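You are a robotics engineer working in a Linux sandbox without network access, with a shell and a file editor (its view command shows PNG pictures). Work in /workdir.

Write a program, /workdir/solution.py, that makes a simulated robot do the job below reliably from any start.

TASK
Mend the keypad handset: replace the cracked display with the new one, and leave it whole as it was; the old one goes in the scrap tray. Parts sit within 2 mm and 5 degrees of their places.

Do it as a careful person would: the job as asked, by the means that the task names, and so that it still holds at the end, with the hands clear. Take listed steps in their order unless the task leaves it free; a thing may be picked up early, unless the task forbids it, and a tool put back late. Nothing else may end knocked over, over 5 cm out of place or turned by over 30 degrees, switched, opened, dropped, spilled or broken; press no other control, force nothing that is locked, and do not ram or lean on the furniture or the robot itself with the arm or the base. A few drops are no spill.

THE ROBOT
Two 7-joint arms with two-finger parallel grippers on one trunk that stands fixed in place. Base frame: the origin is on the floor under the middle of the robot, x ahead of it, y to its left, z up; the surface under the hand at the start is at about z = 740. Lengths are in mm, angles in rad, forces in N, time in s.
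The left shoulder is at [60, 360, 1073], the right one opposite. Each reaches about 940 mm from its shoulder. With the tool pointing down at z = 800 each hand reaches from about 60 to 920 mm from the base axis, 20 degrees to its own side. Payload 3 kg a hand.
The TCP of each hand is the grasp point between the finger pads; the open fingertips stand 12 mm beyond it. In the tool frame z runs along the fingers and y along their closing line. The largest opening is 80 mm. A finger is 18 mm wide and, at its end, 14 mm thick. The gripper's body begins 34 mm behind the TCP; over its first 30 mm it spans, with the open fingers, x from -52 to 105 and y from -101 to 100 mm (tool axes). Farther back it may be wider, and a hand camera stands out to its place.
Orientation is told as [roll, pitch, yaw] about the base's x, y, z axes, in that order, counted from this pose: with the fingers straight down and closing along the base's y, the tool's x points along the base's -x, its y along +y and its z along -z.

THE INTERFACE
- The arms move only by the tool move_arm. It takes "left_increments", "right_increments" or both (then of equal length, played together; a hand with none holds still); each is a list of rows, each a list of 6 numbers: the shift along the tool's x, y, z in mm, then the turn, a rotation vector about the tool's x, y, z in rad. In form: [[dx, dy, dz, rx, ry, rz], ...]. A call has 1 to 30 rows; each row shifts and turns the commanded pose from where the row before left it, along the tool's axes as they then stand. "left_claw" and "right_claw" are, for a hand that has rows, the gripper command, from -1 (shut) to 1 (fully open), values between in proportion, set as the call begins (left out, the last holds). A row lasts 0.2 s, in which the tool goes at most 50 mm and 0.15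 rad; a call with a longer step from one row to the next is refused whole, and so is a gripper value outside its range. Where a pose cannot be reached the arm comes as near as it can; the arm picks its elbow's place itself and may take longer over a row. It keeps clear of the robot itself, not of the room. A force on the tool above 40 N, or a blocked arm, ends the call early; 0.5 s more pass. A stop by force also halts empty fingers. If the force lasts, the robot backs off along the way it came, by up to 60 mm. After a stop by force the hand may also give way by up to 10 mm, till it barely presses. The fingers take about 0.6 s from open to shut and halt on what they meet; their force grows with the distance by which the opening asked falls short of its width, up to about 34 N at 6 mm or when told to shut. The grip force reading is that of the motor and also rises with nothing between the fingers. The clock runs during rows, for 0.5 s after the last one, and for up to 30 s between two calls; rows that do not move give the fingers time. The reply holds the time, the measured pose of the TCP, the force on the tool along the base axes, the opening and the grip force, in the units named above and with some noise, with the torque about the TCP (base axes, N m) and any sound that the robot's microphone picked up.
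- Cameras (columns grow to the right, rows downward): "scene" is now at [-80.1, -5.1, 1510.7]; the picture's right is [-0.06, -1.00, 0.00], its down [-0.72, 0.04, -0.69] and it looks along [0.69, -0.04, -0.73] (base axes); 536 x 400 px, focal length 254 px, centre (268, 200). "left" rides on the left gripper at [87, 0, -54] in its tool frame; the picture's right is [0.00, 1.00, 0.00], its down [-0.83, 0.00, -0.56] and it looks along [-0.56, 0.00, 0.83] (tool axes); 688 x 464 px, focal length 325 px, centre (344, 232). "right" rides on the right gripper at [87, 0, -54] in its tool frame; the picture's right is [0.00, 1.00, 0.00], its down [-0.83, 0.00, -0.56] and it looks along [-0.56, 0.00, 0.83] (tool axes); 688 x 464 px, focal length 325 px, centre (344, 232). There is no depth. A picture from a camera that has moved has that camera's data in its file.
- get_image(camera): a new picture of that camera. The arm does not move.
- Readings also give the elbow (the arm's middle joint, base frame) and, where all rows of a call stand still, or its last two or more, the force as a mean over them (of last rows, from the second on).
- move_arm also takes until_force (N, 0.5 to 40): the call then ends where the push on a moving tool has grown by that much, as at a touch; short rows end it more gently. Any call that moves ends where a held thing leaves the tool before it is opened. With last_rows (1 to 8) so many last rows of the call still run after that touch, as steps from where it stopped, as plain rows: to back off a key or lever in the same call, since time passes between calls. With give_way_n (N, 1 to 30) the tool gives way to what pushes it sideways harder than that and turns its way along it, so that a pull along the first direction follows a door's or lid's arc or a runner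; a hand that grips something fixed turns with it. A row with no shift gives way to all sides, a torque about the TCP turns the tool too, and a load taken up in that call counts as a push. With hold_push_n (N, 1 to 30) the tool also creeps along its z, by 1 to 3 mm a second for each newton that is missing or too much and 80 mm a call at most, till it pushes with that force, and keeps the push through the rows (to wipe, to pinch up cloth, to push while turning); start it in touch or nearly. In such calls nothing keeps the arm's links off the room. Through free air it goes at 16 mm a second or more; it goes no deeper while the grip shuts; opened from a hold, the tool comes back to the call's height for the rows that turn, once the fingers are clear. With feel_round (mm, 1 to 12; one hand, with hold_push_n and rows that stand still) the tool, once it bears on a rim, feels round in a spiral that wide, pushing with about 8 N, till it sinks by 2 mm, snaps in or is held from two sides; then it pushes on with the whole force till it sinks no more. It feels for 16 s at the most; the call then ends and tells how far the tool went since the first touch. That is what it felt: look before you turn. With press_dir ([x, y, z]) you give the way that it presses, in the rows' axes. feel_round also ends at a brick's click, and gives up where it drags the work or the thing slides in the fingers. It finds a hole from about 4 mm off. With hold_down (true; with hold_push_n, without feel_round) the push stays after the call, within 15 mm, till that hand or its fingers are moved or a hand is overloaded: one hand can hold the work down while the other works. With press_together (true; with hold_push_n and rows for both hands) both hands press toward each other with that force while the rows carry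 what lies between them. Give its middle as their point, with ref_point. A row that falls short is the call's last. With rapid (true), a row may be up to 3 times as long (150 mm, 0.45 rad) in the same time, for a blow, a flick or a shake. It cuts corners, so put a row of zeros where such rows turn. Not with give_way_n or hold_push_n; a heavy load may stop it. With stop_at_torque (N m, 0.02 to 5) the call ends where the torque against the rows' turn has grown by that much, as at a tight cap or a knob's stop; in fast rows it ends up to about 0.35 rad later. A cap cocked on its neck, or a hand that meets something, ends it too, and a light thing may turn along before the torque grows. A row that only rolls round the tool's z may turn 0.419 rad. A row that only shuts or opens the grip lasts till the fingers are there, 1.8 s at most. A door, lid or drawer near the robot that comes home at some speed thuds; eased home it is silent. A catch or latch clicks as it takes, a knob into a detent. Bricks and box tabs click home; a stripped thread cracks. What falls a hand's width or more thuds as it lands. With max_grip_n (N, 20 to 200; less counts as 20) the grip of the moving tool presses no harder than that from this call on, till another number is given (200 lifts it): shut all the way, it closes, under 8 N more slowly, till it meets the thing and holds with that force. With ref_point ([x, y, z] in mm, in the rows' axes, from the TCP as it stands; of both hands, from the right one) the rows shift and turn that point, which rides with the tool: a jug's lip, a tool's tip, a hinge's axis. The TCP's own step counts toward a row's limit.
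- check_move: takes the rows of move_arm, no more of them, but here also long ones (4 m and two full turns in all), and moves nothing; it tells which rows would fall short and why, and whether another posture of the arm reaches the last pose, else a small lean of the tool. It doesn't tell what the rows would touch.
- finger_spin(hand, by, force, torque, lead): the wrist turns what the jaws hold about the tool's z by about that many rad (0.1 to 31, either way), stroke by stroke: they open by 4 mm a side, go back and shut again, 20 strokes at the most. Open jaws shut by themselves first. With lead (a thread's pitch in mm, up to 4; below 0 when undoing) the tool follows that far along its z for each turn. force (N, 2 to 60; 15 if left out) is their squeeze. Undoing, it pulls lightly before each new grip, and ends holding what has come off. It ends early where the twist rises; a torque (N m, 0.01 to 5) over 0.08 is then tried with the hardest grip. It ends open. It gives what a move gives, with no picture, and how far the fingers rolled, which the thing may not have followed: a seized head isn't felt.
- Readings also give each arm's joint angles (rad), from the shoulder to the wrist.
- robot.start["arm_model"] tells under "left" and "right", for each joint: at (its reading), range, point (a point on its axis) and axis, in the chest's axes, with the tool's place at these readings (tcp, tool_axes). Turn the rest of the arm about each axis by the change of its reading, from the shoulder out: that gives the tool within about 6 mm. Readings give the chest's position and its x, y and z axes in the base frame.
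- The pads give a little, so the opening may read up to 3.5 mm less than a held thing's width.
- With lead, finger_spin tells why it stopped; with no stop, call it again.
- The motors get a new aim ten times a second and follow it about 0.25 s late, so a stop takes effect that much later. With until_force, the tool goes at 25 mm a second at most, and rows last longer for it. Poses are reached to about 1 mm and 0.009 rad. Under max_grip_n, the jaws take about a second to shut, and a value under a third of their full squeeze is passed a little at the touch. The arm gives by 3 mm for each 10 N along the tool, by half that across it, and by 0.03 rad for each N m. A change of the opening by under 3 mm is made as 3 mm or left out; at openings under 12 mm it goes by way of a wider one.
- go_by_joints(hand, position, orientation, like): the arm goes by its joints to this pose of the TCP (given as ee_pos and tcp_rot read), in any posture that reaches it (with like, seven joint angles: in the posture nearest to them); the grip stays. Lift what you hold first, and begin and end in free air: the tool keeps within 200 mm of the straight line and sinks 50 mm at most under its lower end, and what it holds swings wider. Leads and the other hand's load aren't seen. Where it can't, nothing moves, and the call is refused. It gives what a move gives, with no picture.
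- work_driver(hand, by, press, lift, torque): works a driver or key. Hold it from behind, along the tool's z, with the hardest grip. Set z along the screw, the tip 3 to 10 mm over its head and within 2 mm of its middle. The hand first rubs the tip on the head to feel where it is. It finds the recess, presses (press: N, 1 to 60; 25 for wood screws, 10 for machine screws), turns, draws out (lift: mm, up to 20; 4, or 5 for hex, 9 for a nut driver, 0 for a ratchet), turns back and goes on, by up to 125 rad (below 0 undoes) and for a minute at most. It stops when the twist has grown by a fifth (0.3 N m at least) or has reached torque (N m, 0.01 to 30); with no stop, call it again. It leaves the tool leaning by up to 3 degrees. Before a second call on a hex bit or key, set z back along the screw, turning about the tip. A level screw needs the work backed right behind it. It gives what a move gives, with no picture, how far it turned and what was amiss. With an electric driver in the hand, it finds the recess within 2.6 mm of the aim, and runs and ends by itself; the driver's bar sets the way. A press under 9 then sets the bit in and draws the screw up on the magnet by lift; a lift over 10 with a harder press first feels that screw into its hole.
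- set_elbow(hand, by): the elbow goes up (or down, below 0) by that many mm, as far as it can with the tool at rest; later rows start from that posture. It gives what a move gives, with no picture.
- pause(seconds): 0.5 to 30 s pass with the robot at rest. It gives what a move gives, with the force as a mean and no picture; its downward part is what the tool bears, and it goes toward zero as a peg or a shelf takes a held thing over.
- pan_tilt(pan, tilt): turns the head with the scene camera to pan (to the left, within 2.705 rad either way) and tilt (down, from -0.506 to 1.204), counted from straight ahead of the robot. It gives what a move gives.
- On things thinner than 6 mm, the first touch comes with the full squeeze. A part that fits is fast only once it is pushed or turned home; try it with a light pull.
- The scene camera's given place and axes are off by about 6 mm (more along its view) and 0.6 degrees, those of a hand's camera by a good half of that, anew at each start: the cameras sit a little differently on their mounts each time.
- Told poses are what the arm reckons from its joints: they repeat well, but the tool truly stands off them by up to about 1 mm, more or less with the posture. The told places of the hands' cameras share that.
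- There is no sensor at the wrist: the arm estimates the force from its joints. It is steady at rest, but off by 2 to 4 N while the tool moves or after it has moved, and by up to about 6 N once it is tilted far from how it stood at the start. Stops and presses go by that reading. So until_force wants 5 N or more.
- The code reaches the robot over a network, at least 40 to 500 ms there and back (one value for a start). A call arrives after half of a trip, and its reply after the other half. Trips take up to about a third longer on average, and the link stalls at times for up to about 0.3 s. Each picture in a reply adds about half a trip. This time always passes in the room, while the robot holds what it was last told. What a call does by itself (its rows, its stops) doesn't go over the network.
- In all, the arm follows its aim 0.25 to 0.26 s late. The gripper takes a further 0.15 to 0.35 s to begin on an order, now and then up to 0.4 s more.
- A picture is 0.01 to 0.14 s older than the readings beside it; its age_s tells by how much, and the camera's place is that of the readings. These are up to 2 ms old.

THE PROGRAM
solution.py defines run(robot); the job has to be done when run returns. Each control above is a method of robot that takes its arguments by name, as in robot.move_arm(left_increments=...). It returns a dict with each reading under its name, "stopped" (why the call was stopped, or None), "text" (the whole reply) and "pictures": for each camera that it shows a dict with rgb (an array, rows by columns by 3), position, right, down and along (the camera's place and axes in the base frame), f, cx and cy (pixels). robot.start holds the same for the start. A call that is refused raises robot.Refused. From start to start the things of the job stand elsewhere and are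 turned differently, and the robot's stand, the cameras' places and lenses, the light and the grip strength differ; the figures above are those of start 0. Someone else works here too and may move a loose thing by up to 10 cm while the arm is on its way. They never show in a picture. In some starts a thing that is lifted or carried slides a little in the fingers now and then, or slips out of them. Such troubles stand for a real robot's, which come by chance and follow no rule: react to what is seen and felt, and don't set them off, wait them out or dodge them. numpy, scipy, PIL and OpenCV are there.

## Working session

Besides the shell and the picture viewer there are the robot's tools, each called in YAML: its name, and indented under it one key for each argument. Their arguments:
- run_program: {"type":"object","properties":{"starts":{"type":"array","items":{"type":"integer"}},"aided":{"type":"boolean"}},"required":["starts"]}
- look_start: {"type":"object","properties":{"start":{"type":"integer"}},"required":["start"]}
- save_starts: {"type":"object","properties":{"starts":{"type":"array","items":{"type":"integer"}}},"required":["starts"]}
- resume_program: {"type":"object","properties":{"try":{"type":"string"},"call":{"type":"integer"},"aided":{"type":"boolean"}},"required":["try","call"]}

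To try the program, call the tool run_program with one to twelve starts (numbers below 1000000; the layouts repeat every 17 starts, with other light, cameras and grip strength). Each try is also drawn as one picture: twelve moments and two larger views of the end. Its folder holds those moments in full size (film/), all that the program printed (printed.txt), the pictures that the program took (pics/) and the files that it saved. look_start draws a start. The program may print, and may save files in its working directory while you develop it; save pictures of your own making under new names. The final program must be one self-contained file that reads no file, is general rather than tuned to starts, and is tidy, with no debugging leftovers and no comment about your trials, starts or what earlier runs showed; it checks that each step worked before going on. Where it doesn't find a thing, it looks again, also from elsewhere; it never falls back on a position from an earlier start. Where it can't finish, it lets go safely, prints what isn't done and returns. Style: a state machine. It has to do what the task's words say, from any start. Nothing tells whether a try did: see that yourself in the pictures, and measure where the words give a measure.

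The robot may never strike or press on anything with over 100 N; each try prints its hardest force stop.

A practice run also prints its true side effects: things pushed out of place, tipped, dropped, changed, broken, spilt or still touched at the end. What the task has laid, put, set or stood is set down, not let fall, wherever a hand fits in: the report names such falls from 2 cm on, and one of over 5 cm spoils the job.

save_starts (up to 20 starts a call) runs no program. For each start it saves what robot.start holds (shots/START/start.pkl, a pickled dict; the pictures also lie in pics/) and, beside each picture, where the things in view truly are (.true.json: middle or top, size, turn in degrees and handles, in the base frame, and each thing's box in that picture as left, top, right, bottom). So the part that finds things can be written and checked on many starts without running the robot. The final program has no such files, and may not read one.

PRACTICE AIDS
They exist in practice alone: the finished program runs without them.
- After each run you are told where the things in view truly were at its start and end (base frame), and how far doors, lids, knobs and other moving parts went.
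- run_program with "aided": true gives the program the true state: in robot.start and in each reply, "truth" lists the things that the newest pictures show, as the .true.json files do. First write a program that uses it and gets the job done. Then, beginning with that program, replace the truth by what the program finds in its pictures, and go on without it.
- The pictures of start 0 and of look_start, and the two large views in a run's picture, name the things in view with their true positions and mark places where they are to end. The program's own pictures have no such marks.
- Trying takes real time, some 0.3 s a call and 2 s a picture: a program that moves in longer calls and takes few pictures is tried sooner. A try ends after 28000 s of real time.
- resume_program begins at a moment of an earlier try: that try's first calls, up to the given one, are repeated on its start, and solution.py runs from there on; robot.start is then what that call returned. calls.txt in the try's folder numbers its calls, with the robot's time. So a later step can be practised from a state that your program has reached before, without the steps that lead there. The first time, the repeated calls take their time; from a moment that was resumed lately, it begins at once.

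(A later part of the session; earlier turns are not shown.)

View /workdir/pics/m.png

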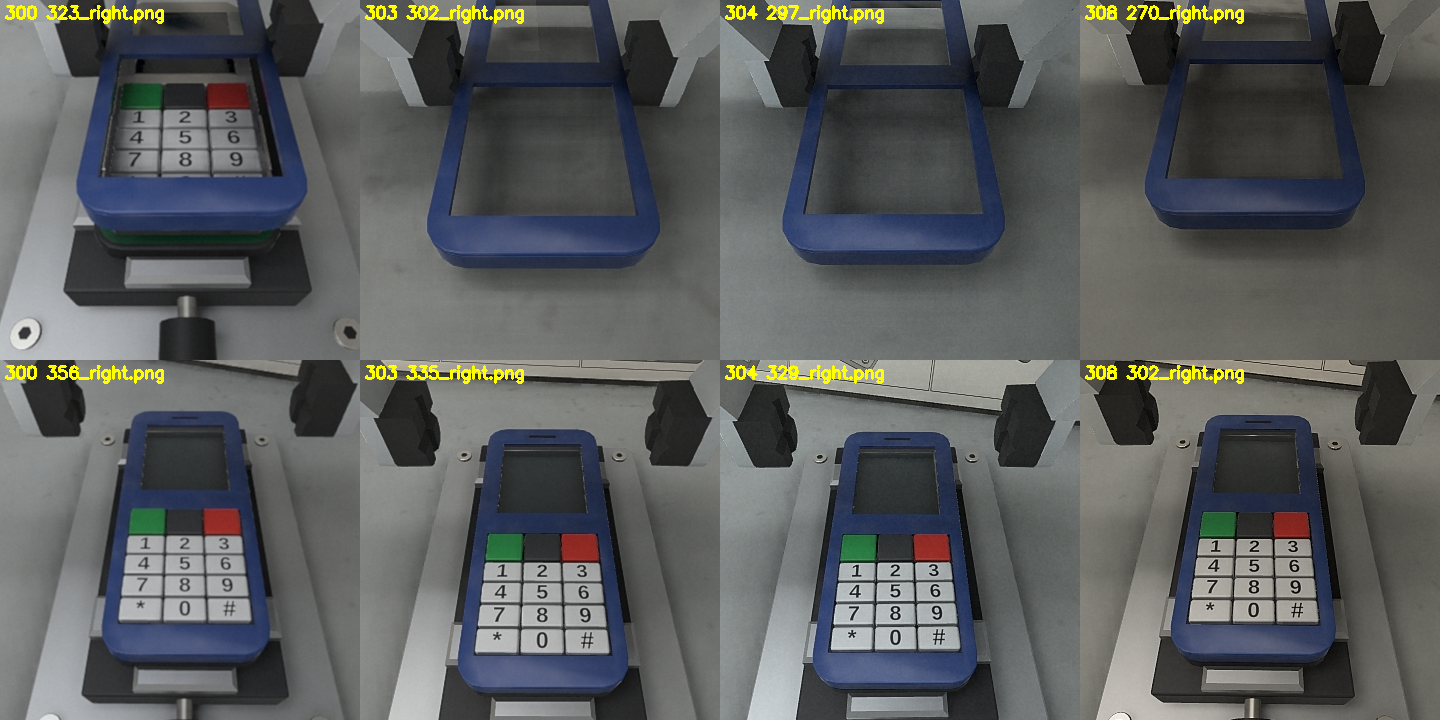

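run_program:
  starts: [4012,4013,4014,4015,4016,4017,4018,4019,4020,4021,4022,4023]

```text
start 4012: the program ran to its end; ended at 403 s after 265 calls; force stops 0; side effects: none; picture: runs/034_start4012/film.png
truly, at the start (base frame, mm): new display middle [522.0, -187.0, 756.0], turned -56.0 degrees; keypad middle [638.0, -85.0, 776.0], turned -90.0 degrees; phone body middle [664.0, -85.0, 767.0], turned -90.0 degrees; display frame middle [664.0, -85.0, 772.0], turned -90.0 degrees; front cover middle [664.0, -85.0, 773.0], turned -90.0 degrees; cracked display middle [688.0, -85.0, 771.0], turned -90.0 degrees; scrap tray top [649.0, 185.0, 744.0], turned -90.0 degrees; red parts board middle [522.0, -187.0, 747.0], turned -56.0 degrees; scrap tray middle [649.0, 185.0, 753.0], turned -90.0 degrees
truly, at the end (base frame, mm): new display middle [688.0, -85.0, 771.0], turned -90.0 degrees; keypad middle [638.0, -85.0, 776.0], turned -90.0 degrees; phone body middle [664.0, -85.0, 767.0], turned -90.0 degrees; display frame middle [664.0, -85.0, 772.0], turned -90.0 degrees; front cover middle [664.0, -85.0, 773.0], turned -90.0 degrees; cracked display middle [651.0, 185.0, 746.0], turned -90.0 degrees; scrap tray top [649.0, 185.0, 744.0], turned -90.0 degrees; red parts board middle [522.0, -187.0, 747.0], turned -56.0 degrees
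The new display is in, the handset is shut, and the cracked display lies in the scrap tray.

start 4013: the program ran to its end; ended at 358 s after 247 calls; force stops 0; side effects: none; picture: runs/034_start4013/film.png
truly, at the start (base frame, mm): new display middle [583.0, -180.0, 756.0], turned -105.0 degrees; keypad middle [588.0, -35.0, 776.0], turned -90.0 degrees; phone body middle [614.0, -35.0, 767.0], turned -90.0 degrees; display frame middle [614.0, -35.0, 772.0], turned -90.0 degrees; front cover middle [614.0, -35.0, 773.0], turned -90.0 degrees; cracked display middle [638.0, -35.0, 771.0], turned -90.0 degrees; scrap tray top [599.0, 235.0, 744.0], turned -90.0 degrees; red parts board middle [583.0, -180.0, 747.0], turned -105.0 degrees; scrap tray middle [599.0, 235.0, 753.0], turned -90.0 degrees; leaflet middle [855.0, -120.0, 873.0], turned -106.0 degrees
truly, at the end (base frame, mm): new display middle [638.0, -35.0, 771.0], turned -90.0 degrees; keypad middle [588.0, -35.0, 776.0], turned -90.0 degrees; phone body middle [614.0, -35.0, 767.0], turned -90.0 degrees; display frame middle [614.0, -35.0, 772.0], turned -90.0 degrees; front cover middle [614.0, -35.0, 773.0], turned -90.0 degrees; cracked display middle [602.0, 234.0, 746.0], turned -90.0 degrees; scrap tray top [599.0, 235.0, 744.0], turned -90.0 degrees; scrap tray middle [599.0, 235.0, 753.0], turned -90.0 degrees; red parts board middle [583.0, -180.0, 747.0], turned -105.0 degrees
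The new display is in, the handset is shut, and the cracked display lies in the scrap tray.

start 4014: the program ran to its end; ended at 399 s after 265 calls; force stops 0; side effects: none; picture: runs/034_start4014/film.png
truly, at the start (base frame, mm): new display middle [728.0, -208.0, 756.0], turned -110.0 degrees; keypad middle [688.0, -35.0, 776.0], turned -90.0 degrees; phone body middle [714.0, -35.0, 767.0], turned -90.0 degrees; display frame middle [714.0, -35.0, 772.0], turned -90.0 degrees; front cover middle [714.0, -35.0, 773.0], turned -90.0 degrees; cracked display middle [738.0, -35.0, 771.0], turned -90.0 degrees; scrap tray top [699.0, 235.0, 744.0], turned -90.0 degrees; scrap tray middle [699.0, 235.0, 753.0], turned -90.0 degrees; red parts board middle [728.0, -208.0, 747.0], turned -110.0 degrees; leaflet middle [974.0, 2.0, 873.0], turned -102.0 degrees
truly, at the end (base frame, mm): new display middle [738.0, -35.0, 771.0], turned -90.0 degrees; keypad middle [688.0, -35.0, 776.0], turned -90.0 degrees; phone body middle [714.0, -35.0, 767.0], turned -90.0 degrees; display frame middle [714.0, -35.0, 772.0], turned -90.0 degrees; front cover middle [714.0, -35.0, 773.0], turned -91.0 degrees; cracked display middle [702.0, 236.0, 746.0], turned -90.0 degrees; scrap tray top [699.0, 235.0, 744.0], turned -90.0 degrees
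The new display is in, the handset is shut, and the cracked display lies in the scrap tray.

start 4015: the program ran to its end; ended at 375 s after 256 calls; force stops 0; side effects: none; picture: runs/034_start4015/film.png
truly, at the start (base frame, mm): new display middle [534.0, -171.0, 756.0], turned -72.0 degrees; keypad middle [638.0, 15.0, 776.0], turned -90.0 degrees; phone body middle [664.0, 15.0, 767.0], turned -90.0 degrees; display frame middle [664.0, 15.0, 772.0], turned -90.0 degrees; front cover middle [664.0, 15.0, 773.0], turned -90.0 degrees; cracked display middle [688.0, 15.0, 771.0], turned -90.0 degrees; scrap tray top [649.0, 285.0, 744.0], turned -90.0 degrees; scrap tray middle [649.0, 285.0, 753.0], turned -90.0 degrees; red parts board middle [534.0, -171.0, 747.0], turned -72.0 degrees; leaflet middle [883.0, 33.0, 873.0], turned -86.0 degrees
truly, at the end (base frame, mm): new display middle [688.0, 15.0, 771.0], turned -90.0 degrees; keypad middle [638.0, 15.0, 776.0], turned -90.0 degrees; phone body middle [664.0, 15.0, 767.0], turned -90.0 degrees; display frame middle [664.0, 15.0, 772.0], turned -90.0 degrees; front cover middle [664.0, 15.0, 773.0], turned -90.0 degrees; cracked display middle [651.0, 285.0, 746.0], turned -90.0 degrees; scrap tray top [649.0, 285.0, 744.0], turned -90.0 degrees; red parts board middle [534.0, -171.0, 747.0], turned -72.0 degrees
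The new display is in, the handset is shut, and the cracked display lies in the scrap tray.

start 4016: the program ran to its end; ended at 387 s after 262 calls; force stops 0; side effects: none; picture: runs/034_start4016/film.png
truly, at the start (base frame, mm): new display middle [617.0, -211.0, 756.0], turned -61.0 degrees; keypad middle [638.0, -85.0, 776.0], turned -90.0 degrees; phone body middle [664.0, -85.0, 767.0], turned -90.0 degrees; display frame middle [664.0, -85.0, 772.0], turned -90.0 degrees; front cover middle [664.0, -85.0, 773.0], turned -90.0 degrees; cracked display middle [688.0, -85.0, 771.0], turned -90.0 degrees; scrap tray top [649.0, 185.0, 744.0], turned -90.0 degrees; red parts board middle [617.0, -211.0, 747.0], turned -61.0 degrees; scrap tray middle [649.0, 185.0, 753.0], turned -90.0 degrees; leaflet middle [956.0, -29.0, 873.0], turned -88.0 degrees
truly, at the end (base frame, mm): new display middle [688.0, -85.0, 771.0], turned -90.0 degrees; keypad middle [638.0, -85.0, 776.0], turned -90.0 degrees; phone body middle [664.0, -85.0, 767.0], turned -90.0 degrees; display frame middle [664.0, -85.0, 772.0], turned -90.0 degrees; front cover middle [664.0, -85.0, 773.0], turned -90.0 degrees; cracked display middle [652.0, 185.0, 746.0], turned -90.0 degrees; scrap tray top [649.0, 185.0, 744.0], turned -90.0 degrees
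The new display is in, the handset is shut, and the cracked display lies in the scrap tray.

start 4017: the program ran to its end; ended at 401 s after 257 calls; force stops 0; side effects: none; picture: runs/034_start4017/film.png
truly, at the start (base frame, mm): new display middle [641.0, -189.0, 756.0], turned -88.0 degrees; keypad middle [688.0, 15.0, 776.0], turned -90.0 degrees; phone body middle [714.0, 15.0, 767.0], turned -90.0 degrees; display frame middle [714.0, 15.0, 772.0], turned -90.0 degrees; front cover middle [714.0, 15.0, 773.0], turned -90.0 degrees; cracked display middle [738.0, 15.0, 771.0], turned -90.0 degrees; scrap tray top [699.0, 285.0, 744.0], turned -90.0 degrees; red parts board middle [641.0, -189.0, 747.0], turned -88.0 degrees; scrap tray middle [699.0, 285.0, 753.0], turned -90.0 degrees
truly, at the end (base frame, mm): new display middle [738.0, 15.0, 771.0], turned -90.0 degrees; keypad middle [688.0, 15.0, 776.0], turned -89.0 degrees; phone body middle [714.0, 15.0, 767.0], turned -90.0 degrees; display frame middle [714.0, 15.0, 772.0], turned -90.0 degrees; front cover middle [714.0, 15.0, 773.0], turned -89.0 degrees; cracked display middle [703.0, 283.0, 746.0], turned -90.0 degrees; scrap tray top [699.0, 285.0, 744.0], turned -90.0 degrees
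The new display is in, the handset is shut, and the cracked display lies in the scrap tray.

start 4018: the program ran to its end; ended at 482 s after 285 calls; force stops 0; side effects: none; picture: runs/034_start4018/film.png
truly, at the start (base frame, mm): new display middle [676.0, -303.0, 756.0], turned -122.0 degrees; keypad middle [738.0, -85.0, 776.0], turned -90.0 degrees; phone body middle [764.0, -85.0, 767.0], turned -90.0 degrees; display frame middle [764.0, -85.0, 772.0], turned -90.0 degrees; front cover middle [764.0, -85.0, 773.0], turned -90.0 degrees; cracked display middle [788.0, -85.0, 771.0], turned -90.0 degrees; scrap tray top [749.0, 185.0, 744.0], turned -90.0 degrees; red parts board middle [676.0, -303.0, 747.0], turned -122.0 degrees; scrap tray middle [749.0, 185.0, 753.0], turned -90.0 degrees
truly, at the end (base frame, mm): keypad middle [738.0, -85.0, 776.0], turned -90.0 degrees; phone body middle [764.0, -85.0, 767.0], turned -90.0 degrees; front cover middle [764.0, -85.0, 773.0], turned -90.0 degrees; cracked display middle [751.0, 185.0, 746.0], turned -90.0 degrees; scrap tray top [749.0, 185.0, 744.0], turned -90.0 degrees
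The new display is in, the handset is shut, and the cracked display lies in the scrap tray.

start 4019: the program ran to its end; ended at 460 s after 271 calls; force stops 0; side effects: none; picture: runs/034_start4019/film.png
truly, at the start (base frame, mm): new display middle [574.0, 2.0, 756.0], turned -69.0 degrees; keypad middle [688.0, 65.0, 776.0], turned -90.0 degrees; phone body middle [714.0, 65.0, 767.0], turned -90.0 degrees; display frame middle [714.0, 65.0, 772.0], turned -90.0 degrees; front cover middle [714.0, 65.0, 773.0], turned -90.0 degrees; cracked display middle [738.0, 65.0, 771.0], turned -90.0 degrees; scrap tray top [699.0, 335.0, 744.0], turned -90.0 degrees; red parts board middle [574.0, 2.0, 747.0], turned -69.0 degrees; scrap tray middle [699.0, 335.0, 753.0], turned -90.0 degrees
truly, at the end (base frame, mm): new display middle [738.0, 65.0, 771.0], turned -90.0 degrees; keypad middle [688.0, 64.0, 776.0], turned -89.0 degrees; phone body middle [714.0, 65.0, 767.0], turned -90.0 degrees; display frame middle [714.0, 65.0, 772.0], turned -89.0 degrees; front cover middle [714.0, 65.0, 773.0], turned -90.0 degrees; cracked display middle [702.0, 335.0, 746.0], turned -90.0 degrees; scrap tray top [699.0, 335.0, 744.0], turned -90.0 degrees
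The new display is in, the handset is shut, and the cracked display lies in the scrap tray.

start 4020: the program ran to its end; ended at 360 s after 240 calls; force stops 0; side effects: none; picture: runs/034_start4020/film.png
truly, at the start (base frame, mm): new display middle [554.0, -249.0, 756.0], turned -118.0 degrees; keypad middle [638.0, -135.0, 776.0], turned -90.0 degrees; phone body middle [664.0, -135.0, 767.0], turned -90.0 degrees; display frame middle [664.0, -135.0, 772.0], turned -90.0 degrees; front cover middle [664.0, -135.0, 773.0], turned -90.0 degrees; cracked display middle [688.0, -135.0, 771.0], turned -90.0 degrees; scrap tray top [649.0, 135.0, 744.0], turned -90.0 degrees; scrap tray middle [649.0, 135.0, 753.0], turned -90.0 degrees; red parts board middle [554.0, -249.0, 747.0], turned -118.0 degrees
truly, at the end (base frame, mm): new display middle [688.0, -135.0, 771.0], turned -90.0 degrees; keypad middle [638.0, -135.0, 776.0], turned -91.0 degrees; phone body middle [664.0, -135.0, 767.0], turned -90.0 degrees; display frame middle [664.0, -135.0, 772.0], turned -91.0 degrees; front cover middle [664.0, -135.0, 773.0], turned -91.0 degrees; cracked display middle [651.0, 135.0, 746.0], turned -90.0 degrees; scrap tray top [649.0, 135.0, 744.0], turned -90.0 degrees; red parts board middle [554.0, -249.0, 747.0], turned -118.0 degrees
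The keypad slipped out of the fingers.
The new display is in, the handset is shut, and the cracked display lies in the scrap tray.

start 4021: the program ran to its end; ended at 401 s after 252 calls; force stops 0; side effects: none; picture: runs/034_start4021/film.png
truly, at the start (base frame, mm): new display middle [671.0, -251.0, 756.0], turned -69.0 degrees; keypad middle [688.0, -35.0, 776.0], turned -90.0 degrees; phone body middle [714.0, -35.0, 767.0], turned -90.0 degrees; display frame middle [714.0, -35.0, 772.0], turned -90.0 degrees; front cover middle [714.0, -35.0, 773.0], turned -90.0 degrees; cracked display middle [738.0, -35.0, 771.0], turned -90.0 degrees; scrap tray top [699.0, 235.0, 744.0], turned -90.0 degrees; scrap tray middle [699.0, 235.0, 753.0], turned -90.0 degrees; red parts board middle [671.0, -251.0, 747.0], turned -69.0 degrees
truly, at the end (base frame, mm): new display middle [738.0, -35.0, 771.0], turned -90.0 degrees; keypad middle [688.0, -35.0, 776.0], turned -90.0 degrees; phone body middle [714.0, -35.0, 767.0], turned -90.0 degrees; front cover middle [714.0, -35.0, 773.0], turned -91.0 degrees; cracked display middle [700.0, 235.0, 746.0], turned -90.0 degrees; scrap tray top [699.0, 235.0, 744.0], turned -90.0 degrees
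The new display is in, the handset is shut, and the cracked display lies in the scrap tray.

start 4022: the program ran to its end; ended at 421 s after 259 calls; force stops 0; side effects: none; picture: runs/034_start4022/film.png
truly, at the start (base frame, mm): new display middle [674.0, -260.0, 756.0], turned -54.0 degrees; keypad middle [688.0, -35.0, 776.0], turned -90.0 degrees; phone body middle [714.0, -35.0, 767.0], turned -90.0 degrees; display frame middle [714.0, -35.0, 772.0], turned -90.0 degrees; front cover middle [714.0, -35.0, 773.0], turned -90.0 degrees; cracked display middle [738.0, -35.0, 771.0], turned -90.0 degrees; scrap tray top [699.0, 235.0, 744.0], turned -90.0 degrees; scrap tray middle [699.0, 235.0, 753.0], turned -90.0 degrees; red parts board middle [674.0, -260.0, 747.0], turned -54.0 degrees; leaflet middle [978.0, 52.0, 873.0], turned -93.0 degrees
truly, at the end (base frame, mm): new display middle [738.0, -35.0, 771.0], turned -90.0 degrees; keypad middle [688.0, -35.0, 776.0], turned -91.0 degrees; phone body middle [714.0, -35.0, 767.0], turned -90.0 degrees; front cover middle [714.0, -35.0, 773.0], turned -91.0 degrees; cracked display middle [700.0, 234.0, 746.0], turned -90.0 degrees; scrap tray top [700.0, 233.0, 744.0], turned -90.0 degrees
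The new display is in, the handset is shut, and the cracked display lies in the scrap tray.

start 4023: the program ran to its end; ended at 434 s after 282 calls; force stops 0; side effects: none; picture: runs/034_start4023/film.png
truly, at the start (base frame, mm): new display middle [681.0, -314.0, 756.0], turned -107.0 degrees; keypad middle [738.0, -85.0, 776.0], turned -90.0 degrees; phone body middle [764.0, -85.0, 767.0], turned -90.0 degrees; display frame middle [764.0, -85.0, 772.0], turned -90.0 degrees; front cover middle [764.0, -85.0, 773.0], turned -90.0 degrees; cracked display middle [788.0, -85.0, 771.0], turned -90.0 degrees; scrap tray top [749.0, 185.0, 744.0], turned -90.0 degrees; scrap tray middle [749.0, 185.0, 753.0], turned -90.0 degrees; red parts board middle [681.0, -314.0, 747.0], turned -107.0 degrees
truly, at the end (base frame, mm): new display middle [788.0, -85.0, 771.0], turned -90.0 degrees; keypad middle [738.0, -85.0, 776.0], turned -90.0 degrees; front cover middle [764.0, -85.0, 773.0], turned -90.0 degrees; cracked display middle [751.0, 185.0, 746.0], turned -90.0 degrees; scrap tray top [749.0, 185.0, 744.0], turned -90.0 degrees
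The new display is in, the handset is shut, and the cracked display lies in the scrap tray.
```

run_program:
  starts: [77024,77025,77026,77027,77028,77029,77030,77031,77032,77033,77034,77035]

```text
start 77024: the program ran to its end; ended at 566 s after 300 calls; force stops 0; side effects: none; picture: runs/035_start77024/film.png
truly, at the start (base frame, mm): new display middle [813.0, -255.0, 756.0], turned -112.0 degrees; keypad middle [738.0, -85.0, 776.0], turned -90.0 degrees; phone body middle [764.0, -85.0, 767.0], turned -90.0 degrees; front cover middle [764.0, -85.0, 773.0], turned -90.0 degrees; cracked display middle [788.0, -85.0, 771.0], turned -90.0 degrees; scrap tray top [749.0, 185.0, 744.0], turned -90.0 degrees; red parts board middle [813.0, -255.0, 747.0], turned -112.0 degrees; scrap tray middle [749.0, 185.0, 753.0], turned -90.0 degrees
truly, at the end (base frame, mm): keypad middle [738.0, -85.0, 776.0], turned -91.0 degrees; phone body middle [764.0, -85.0, 767.0], turned -90.0 degrees; front cover middle [764.0, -85.0, 773.0], turned -90.0 degrees; cracked display middle [752.0, 186.0, 746.0], turned -90.0 degrees; scrap tray top [749.0, 185.0, 744.0], turned -90.0 degrees
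The new display is in, the handset is shut, and the cracked display lies in the scrap tray.

start 77025: the program ran to its end; ended at 461 s after 289 calls; force stops 0; side effects: none; picture: runs/035_start77025/film.png
truly, at the start (base frame, mm): new display middle [627.0, -232.0, 756.0], turned -59.0 degrees; keypad middle [738.0, -85.0, 776.0], turned -90.0 degrees; phone body middle [764.0, -85.0, 767.0], turned -90.0 degrees; display frame middle [764.0, -85.0, 772.0], turned -90.0 degrees; front cover middle [764.0, -85.0, 773.0], turned -90.0 degrees; cracked display middle [788.0, -85.0, 771.0], turned -90.0 degrees; scrap tray top [749.0, 185.0, 744.0], turned -90.0 degrees; red parts board middle [627.0, -232.0, 747.0], turned -59.0 degrees; scrap tray middle [749.0, 185.0, 753.0], turned -90.0 degrees
truly, at the end (base frame, mm): keypad middle [738.0, -85.0, 776.0], turned -91.0 degrees; phone body middle [764.0, -85.0, 767.0], turned -90.0 degrees; front cover middle [764.0, -85.0, 773.0], turned -91.0 degrees; cracked display middle [750.0, 185.0, 746.0], turned -90.0 degrees; scrap tray top [749.0, 185.0, 744.0], turned -90.0 degrees
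The new display is in, the handset is shut, and the cracked display lies in the scrap tray.

start 77026: the program ran to its end; ended at 514 s after 306 calls; force stops 0; side effects: none; picture: runs/035_start77026/film.png
truly, at the start (base frame, mm): new display middle [802.0, -144.0, 756.0], turned -72.0 degrees; keypad middle [738.0, 65.0, 776.0], turned -90.0 degrees; phone body middle [764.0, 65.0, 767.0], turned -90.0 degrees; display frame middle [764.0, 65.0, 772.0], turned -90.0 degrees; front cover middle [764.0, 65.0, 773.0], turned -90.0 degrees; cracked display middle [788.0, 65.0, 771.0], turned -90.0 degrees; scrap tray top [749.0, 335.0, 744.0], turned -90.0 degrees; scrap tray middle [749.0, 335.0, 753.0], turned -90.0 degrees; red parts board middle [802.0, -144.0, 747.0], turned -72.0 degrees
truly, at the end (base frame, mm): new display middle [788.0, 65.0, 771.0], turned -90.0 degrees; keypad middle [738.0, 65.0, 776.0], turned -90.0 degrees; phone body middle [764.0, 65.0, 767.0], turned -90.0 degrees; display frame middle [764.0, 65.0, 772.0], turned -90.0 degrees; front cover middle [764.0, 65.0, 773.0], turned -90.0 degrees; cracked display middle [750.0, 334.0, 746.0], turned -90.0 degrees; scrap tray top [749.0, 335.0, 744.0], turned -90.0 degrees
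The new display slipped out of the fingers.
The new display is in, the handset is shut, and the cracked display lies in the scrap tray.

start 77027: the program ran to its end; ended at 382 s after 262 calls; force stops 0; side effects: none; picture: runs/035_start77027/film.png
truly, at the start (base frame, mm): new display middle [522.0, -187.0, 756.0], turned -56.0 degrees; keypad middle [638.0, -85.0, 776.0], turned -90.0 degrees; phone body middle [664.0, -85.0, 767.0], turned -90.0 degrees; display frame middle [664.0, -85.0, 772.0], turned -90.0 degrees; front cover middle [664.0, -85.0, 773.0], turned -90.0 degrees; cracked display middle [688.0, -85.0, 771.0], turned -90.0 degrees; scrap tray top [649.0, 185.0, 744.0], turned -90.0 degrees; red parts board middle [522.0, -187.0, 747.0], turned -56.0 degrees; scrap tray middle [649.0, 185.0, 753.0], turned -90.0 degrees; leaflet middle [912.0, -117.0, 873.0], turned -86.0 degrees
truly, at the end (base frame, mm): new display middle [688.0, -85.0, 771.0], turned -90.0 degrees; keypad middle [638.0, -85.0, 776.0], turned -90.0 degrees; phone body middle [664.0, -85.0, 767.0], turned -90.0 degrees; display frame middle [664.0, -85.0, 772.0], turned -90.0 degrees; front cover middle [664.0, -85.0, 773.0], turned -90.0 degrees; cracked display middle [652.0, 185.0, 746.0], turned -91.0 degrees; scrap tray top [649.0, 185.0, 744.0], turned -90.0 degrees; red parts board middle [522.0, -187.0, 747.0], turned -56.0 degrees
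The new display is in, the handset is shut, and the cracked display lies in the scrap tray.

start 77028: the program ran to its end; ended at 360 s after 244 calls; force stops 0; side effects: none; picture: runs/035_start77028/film.png
truly, at the start (base frame, mm): new display middle [583.0, -180.0, 756.0], turned -105.0 degrees; keypad middle [588.0, -35.0, 776.0], turned -90.0 degrees; phone body middle [614.0, -35.0, 767.0], turned -90.0 degrees; display frame middle [614.0, -35.0, 772.0], turned -90.0 degrees; front cover middle [614.0, -35.0, 773.0], turned -90.0 degrees; cracked display middle [638.0, -35.0, 771.0], turned -90.0 degrees; scrap tray top [599.0, 235.0, 744.0], turned -90.0 degrees; scrap tray middle [599.0, 235.0, 753.0], turned -90.0 degrees; red parts board middle [583.0, -180.0, 747.0], turned -105.0 degrees; leaflet middle [855.0, -120.0, 873.0], turned -106.0 degrees
truly, at the end (base frame, mm): new display middle [638.0, -35.0, 771.0], turned -90.0 degrees; keypad middle [588.0, -35.0, 776.0], turned -90.0 degrees; phone body middle [614.0, -35.0, 767.0], turned -90.0 degrees; display frame middle [614.0, -35.0, 772.0], turned -90.0 degrees; front cover middle [614.0, -35.0, 773.0], turned -90.0 degrees; cracked display middle [602.0, 235.0, 746.0], turned -90.0 degrees; scrap tray top [599.0, 235.0, 744.0], turned -90.0 degrees; scrap tray middle [599.0, 235.0, 753.0], turned -90.0 degrees; red parts board middle [583.0, -180.0, 747.0], turned -105.0 degrees
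The new display is in, the handset is shut, and the cracked display lies in the scrap tray.

start 77029: the program ran to its end; ended at 425 s after 258 calls; force stops 0; side effects: none; picture: runs/035_start77029/film.png
truly, at the start (base frame, mm): new display middle [728.0, -208.0, 756.0], turned -110.0 degrees; keypad middle [688.0, -35.0, 776.0], turned -90.0 degrees; phone body middle [714.0, -35.0, 767.0], turned -90.0 degrees; display frame middle [714.0, -35.0, 772.0], turned -90.0 degrees; front cover middle [714.0, -35.0, 773.0], turned -90.0 degrees; cracked display middle [738.0, -35.0, 771.0], turned -90.0 degrees; scrap tray top [699.0, 235.0, 744.0], turned -90.0 degrees; red parts board middle [728.0, -208.0, 747.0], turned -110.0 degrees; scrap tray middle [699.0, 235.0, 753.0], turned -90.0 degrees
truly, at the end (base frame, mm): new display middle [738.0, -35.0, 771.0], turned -90.0 degrees; keypad middle [688.0, -35.0, 776.0], turned -90.0 degrees; phone body middle [714.0, -35.0, 767.0], turned -90.0 degrees; front cover middle [714.0, -35.0, 773.0], turned -90.0 degrees; cracked display middle [701.0, 236.0, 746.0], turned -90.0 degrees; scrap tray top [699.0, 235.0, 744.0], turned -90.0 degrees
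The new display is in, the handset is shut, and the cracked display lies in the scrap tray.

start 77030: the program ran to its end; ended at 460 s after 257 calls; force stops 0; side effects: none; picture: runs/035_start77030/film.png
truly, at the start (base frame, mm): new display middle [534.0, -171.0, 756.0], turned -72.0 degrees; keypad middle [638.0, 15.0, 776.0], turned -90.0 degrees; phone body middle [664.0, 15.0, 767.0], turned -90.0 degrees; display frame middle [664.0, 15.0, 772.0], turned -90.0 degrees; front cover middle [664.0, 15.0, 773.0], turned -90.0 degrees; cracked display middle [688.0, 15.0, 771.0], turned -90.0 degrees; scrap tray top [649.0, 285.0, 744.0], turned -90.0 degrees; red parts board middle [534.0, -171.0, 747.0], turned -72.0 degrees; scrap tray middle [649.0, 285.0, 753.0], turned -90.0 degrees; leaflet middle [883.0, 33.0, 873.0], turned -86.0 degrees
truly, at the end (base frame, mm): new display middle [688.0, 15.0, 771.0], turned -90.0 degrees; keypad middle [638.0, 15.0, 776.0], turned -90.0 degrees; phone body middle [664.0, 15.0, 767.0], turned -90.0 degrees; display frame middle [664.0, 15.0, 772.0], turned -90.0 degrees; front cover middle [664.0, 15.0, 773.0], turned -90.0 degrees; cracked display middle [650.0, 286.0, 746.0], turned -90.0 degrees; scrap tray top [649.0, 285.0, 744.0], turned -90.0 degrees; red parts board middle [534.0, -171.0, 747.0], turned -72.0 degrees
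The new display is in, the handset is shut, and the cracked display lies in the scrap tray.

start 77031: the program ran to its end; ended at 373 s after 255 calls; force stops 0; side effects: none; picture: runs/035_start77031/film.png
truly, at the start (base frame, mm): new display middle [617.0, -211.0, 756.0], turned -61.0 degrees; keypad middle [638.0, -85.0, 776.0], turned -90.0 degrees; phone body middle [664.0, -85.0, 767.0], turned -90.0 degrees; display frame middle [664.0, -85.0, 772.0], turned -90.0 degrees; front cover middle [664.0, -85.0, 773.0], turned -90.0 degrees; cracked display middle [688.0, -85.0, 771.0], turned -90.0 degrees; scrap tray top [649.0, 185.0, 744.0], turned -90.0 degrees; scrap tray middle [649.0, 185.0, 753.0], turned -90.0 degrees; red parts board middle [617.0, -211.0, 747.0], turned -61.0 degrees; leaflet middle [956.0, -29.0, 873.0], turned -88.0 degrees
truly, at the end (base frame, mm): new display middle [688.0, -85.0, 771.0], turned -90.0 degrees; keypad middle [638.0, -85.0, 776.0], turned -92.0 degrees; phone body middle [664.0, -85.0, 767.0], turned -90.0 degrees; display frame middle [664.0, -86.0, 772.0], turned -92.0 degrees; front cover middle [664.0, -85.0, 773.0], turned -92.0 degrees; cracked display middle [652.0, 184.0, 746.0], turned -90.0 degrees; scrap tray top [649.0, 185.0, 744.0], turned -90.0 degrees
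The new display is in, the handset is shut, and the cracked display lies in the scrap tray.

start 77032: the program ran to its end; ended at 395 s after 268 calls; force stops 0; side effects: none; picture: runs/035_start77032/film.png
truly, at the start (base frame, mm): new display middle [641.0, -189.0, 756.0], turned -88.0 degrees; keypad middle [688.0, 15.0, 776.0], turned -90.0 degrees; phone body middle [714.0, 15.0, 767.0], turned -90.0 degrees; display frame middle [714.0, 15.0, 772.0], turned -90.0 degrees; front cover middle [714.0, 15.0, 773.0], turned -90.0 degrees; cracked display middle [738.0, 15.0, 771.0], turned -90.0 degrees; scrap tray top [699.0, 285.0, 744.0], turned -90.0 degrees; scrap tray middle [699.0, 285.0, 753.0], turned -90.0 degrees; red parts board middle [641.0, -189.0, 747.0], turned -88.0 degrees; leaflet middle [918.0, 87.0, 873.0], turned -100.0 degrees
truly, at the end (base frame, mm): new display middle [738.0, 15.0, 771.0], turned -90.0 degrees; keypad middle [688.0, 15.0, 776.0], turned -91.0 degrees; phone body middle [714.0, 15.0, 767.0], turned -90.0 degrees; display frame middle [714.0, 15.0, 772.0], turned -91.0 degrees; front cover middle [714.0, 15.0, 773.0], turned -90.0 degrees; cracked display middle [701.0, 286.0, 746.0], turned -90.0 degrees; scrap tray top [699.0, 285.0, 744.0], turned -90.0 degrees
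The new display is in, the handset is shut, and the cracked display lies in the scrap tray.

start 77033: the program ran to its end; ended at 457 s after 299 calls; force stops 0; side effects: none; picture: runs/035_start77033/film.png
truly, at the start (base frame, mm): new display middle [676.0, -303.0, 756.0], turned -122.0 degrees; keypad middle [738.0, -85.0, 776.0], turned -90.0 degrees; phone body middle [764.0, -85.0, 767.0], turned -90.0 degrees; display frame middle [764.0, -85.0, 772.0], turned -90.0 degrees; front cover middle [764.0, -85.0, 773.0], turned -90.0 degrees; cracked display middle [788.0, -85.0, 771.0], turned -90.0 degrees; scrap tray top [749.0, 185.0, 744.0], turned -90.0 degrees; red parts board middle [676.0, -303.0, 747.0], turned -122.0 degrees; scrap tray middle [749.0, 185.0, 753.0], turned -90.0 degrees
truly, at the end (base frame, mm): new display middle [788.0, -85.0, 771.0], turned -90.0 degrees; keypad middle [738.0, -84.0, 776.0], turned -92.0 degrees; phone body middle [764.0, -85.0, 767.0], turned -90.0 degrees; front cover middle [764.0, -85.0, 773.0], turned -91.0 degrees; cracked display middle [751.0, 183.0, 746.0], turned -90.0 degrees; scrap tray top [749.0, 185.0, 744.0], turned -90.0 degrees
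The new display is in, the handset is shut, and the cracked display lies in the scrap tray.

start 77034: the program ran to its end; ended at 392 s after 253 calls; force stops 0; side effects: none; picture: runs/035_start77034/film.png
truly, at the start (base frame, mm): new display middle [574.0, 2.0, 756.0], turned -69.0 degrees; keypad middle [688.0, 65.0, 776.0], turned -90.0 degrees; phone body middle [714.0, 65.0, 767.0], turned -90.0 degrees; display frame middle [714.0, 65.0, 772.0], turned -90.0 degrees; front cover middle [714.0, 65.0, 773.0], turned -90.0 degrees; cracked display middle [738.0, 65.0, 771.0], turned -90.0 degrees; scrap tray top [699.0, 335.0, 744.0], turned -90.0 degrees; red parts board middle [574.0, 2.0, 747.0], turned -69.0 degrees; scrap tray middle [699.0, 335.0, 753.0], turned -90.0 degrees
truly, at the end (base frame, mm): new display middle [738.0, 65.0, 771.0], turned -90.0 degrees; keypad middle [688.0, 65.0, 776.0], turned -90.0 degrees; phone body middle [714.0, 65.0, 767.0], turned -90.0 degrees; display frame middle [714.0, 65.0, 772.0], turned -90.0 degrees; front cover middle [714.0, 65.0, 773.0], turned -90.0 degrees; cracked display middle [702.0, 335.0, 746.0], turned -90.0 degrees; scrap tray top [699.0, 335.0, 744.0], turned -90.0 degrees
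The display frame slipped out of the fingers.
The new display is in, the handset is shut, and the cracked display lies in the scrap tray.

start 77035: the program ran to its end; ended at 442 s after 248 calls; force stops 0; side effects: none; picture: runs/035_start77035/film.png
truly, at the start (base frame, mm): new display middle [554.0, -249.0, 756.0], turned -118.0 degrees; keypad middle [638.0, -135.0, 776.0], turned -90.0 degrees; phone body middle [664.0, -135.0, 767.0], turned -90.0 degrees; display frame middle [664.0, -135.0, 772.0], turned -90.0 degrees; front cover middle [664.0, -135.0, 773.0], turned -90.0 degrees; cracked display middle [688.0, -135.0, 771.0], turned -90.0 degrees; scrap tray top [649.0, 135.0, 744.0], turned -90.0 degrees; scrap tray middle [649.0, 135.0, 753.0], turned -90.0 degrees; red parts board middle [554.0, -249.0, 747.0], turned -118.0 degrees; leaflet middle [886.0, -94.0, 873.0], turned -87.0 degrees
truly, at the end (base frame, mm): new display middle [688.0, -135.0, 771.0], turned -90.0 degrees; keypad middle [638.0, -135.0, 776.0], turned -91.0 degrees; phone body middle [664.0, -135.0, 767.0], turned -90.0 degrees; display frame middle [664.0, -135.0, 772.0], turned -90.0 degrees; front cover middle [664.0, -135.0, 773.0], turned -91.0 degrees; cracked display middle [650.0, 135.0, 746.0], turned -91.0 degrees; scrap tray top [649.0, 133.0, 744.0], turned -90.0 degrees; red parts board middle [554.0, -249.0, 747.0], turned -118.0 degrees
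The new display is in, the handset is shut, and the cracked display lies in the scrap tray.
```

```bash
cd /workdir; python - <<'E'
import glob,cv2,numpy as np
ds=sorted(glob.glob('/workdir/runs/03[345]_start*'))
n=[open(d+'/printed.txt').read().count('slipped') for d in ds]
print(len(ds),'tries;',sum(x>0 for x in n),'with slips;',sum(n),'slips; done:',sum('The new display is in' in open(d+'/printed.txt').read() for d in ds))
ims=[]
for d in ds[12:]:
    p=sorted(glob.glob(d+'/pics/*.png'))[-1]
    im=cv2.imread(p)[::-1,::-1][60:410,254:434].copy()
    cv2.putText(im,d.split('start')[-1],(4,18),0,.6,(0,255,255),2); ims.append(im)
cv2.imwrite('/workdir/pics/m.png',np.vstack([np.hstack(ims[i:i+8]) for i in (0,8,16)]))
E
md5sum solution.py; grep -nE "open\(|pickle|truth|_log|FUZZ" solution.py
```

```text
36 tries; 7 with slips; 10 slips; done: 36
88721b0918a9d550e7e60e2c8a0fa5d8  solution.py
```

View /workdir/pics/m.png

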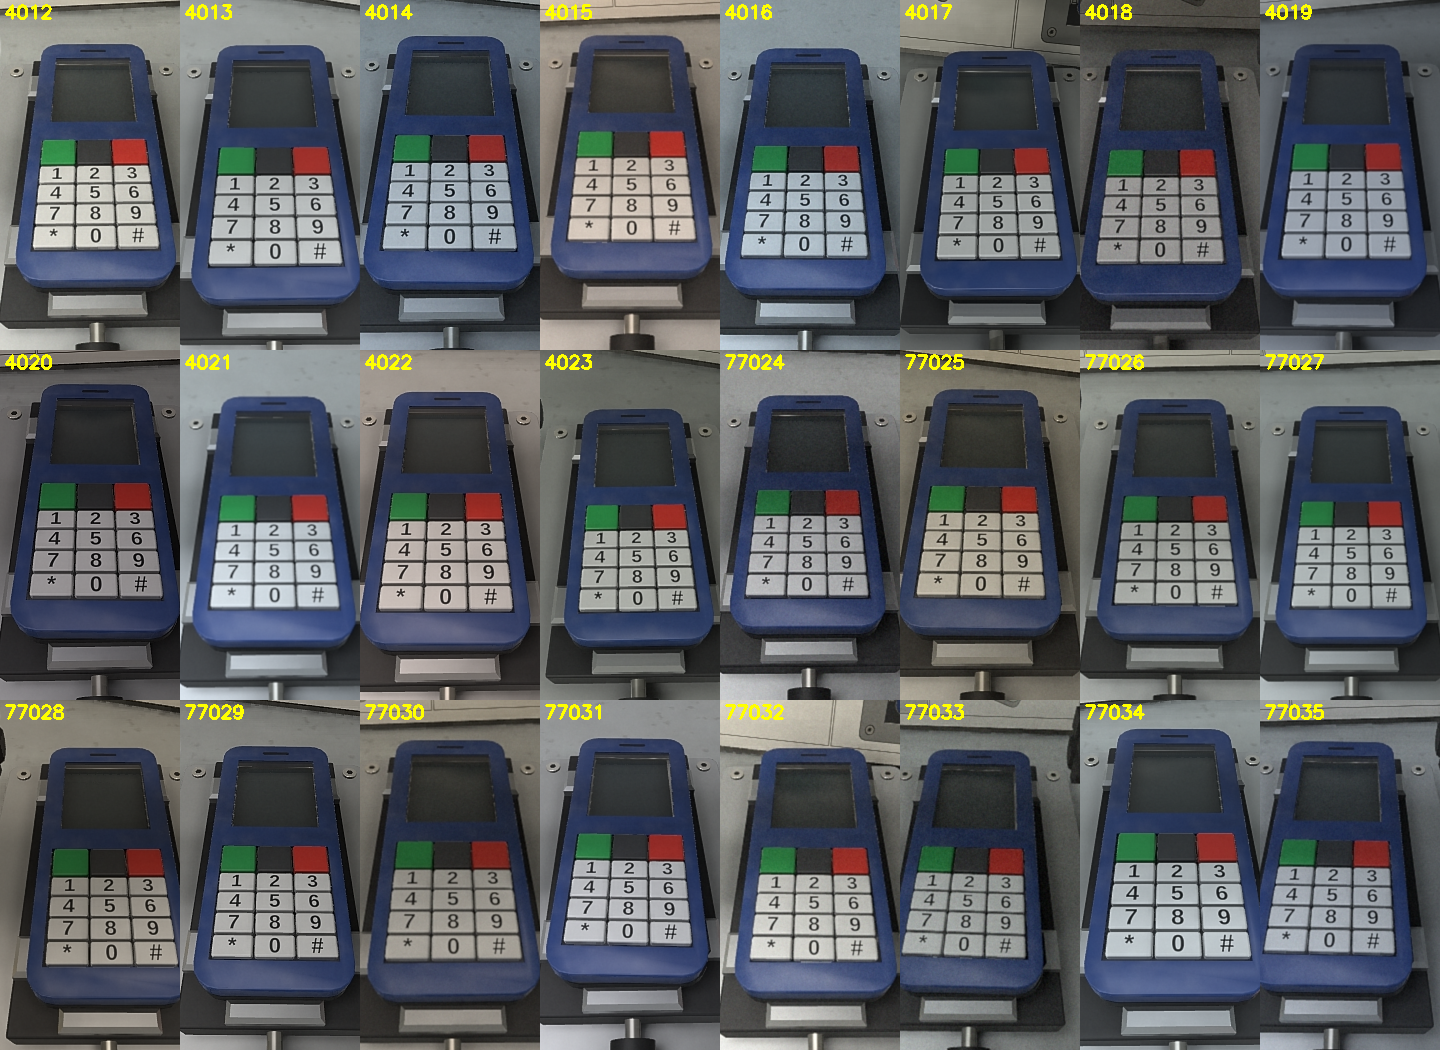

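```bash
cd /workdir && md5sum solution.py && wc -l solution.py && python3 -m py_compile solution.py && echo compiled && grep -nE "open\(|pickle|truth|imwrite|\.save\(|np\.load" solution.py; head -30 solution.py
```

```text
88721b0918a9d550e7e60e2c8a0fa5d8  solution.py
1532 solution.py
compiled
"""Replace the cracked display of a keypad handset that is clamped in a fixture.

The parts are found by fitting edge models to the pictures of the hand cameras.
A state machine takes off cover, keypad and frame, scraps the old display, and
builds the handset up again round the new one.  Lengths are in mm.
"""
import copy
import itertools
import math
from dataclasses import dataclass

import cv2
import numpy as np
from scipy.spatial.transform import Rotation

# ------------------------------------------------------------------ geometry

UP = np.array([0.0, 0.0, 1.0])
QUARTER = math.pi / 2
FINGERS_DOWN = np.diag([-1.0, 1.0, -1.0])


def frame(point=(0, 0, 0), axes=None):
    """A pose as a 4 x 4 matrix."""
    pose = np.eye(4)
    pose[:3, 3] = point
    if axes is not None:
        pose[:3, :3] = axes
    return pose
```

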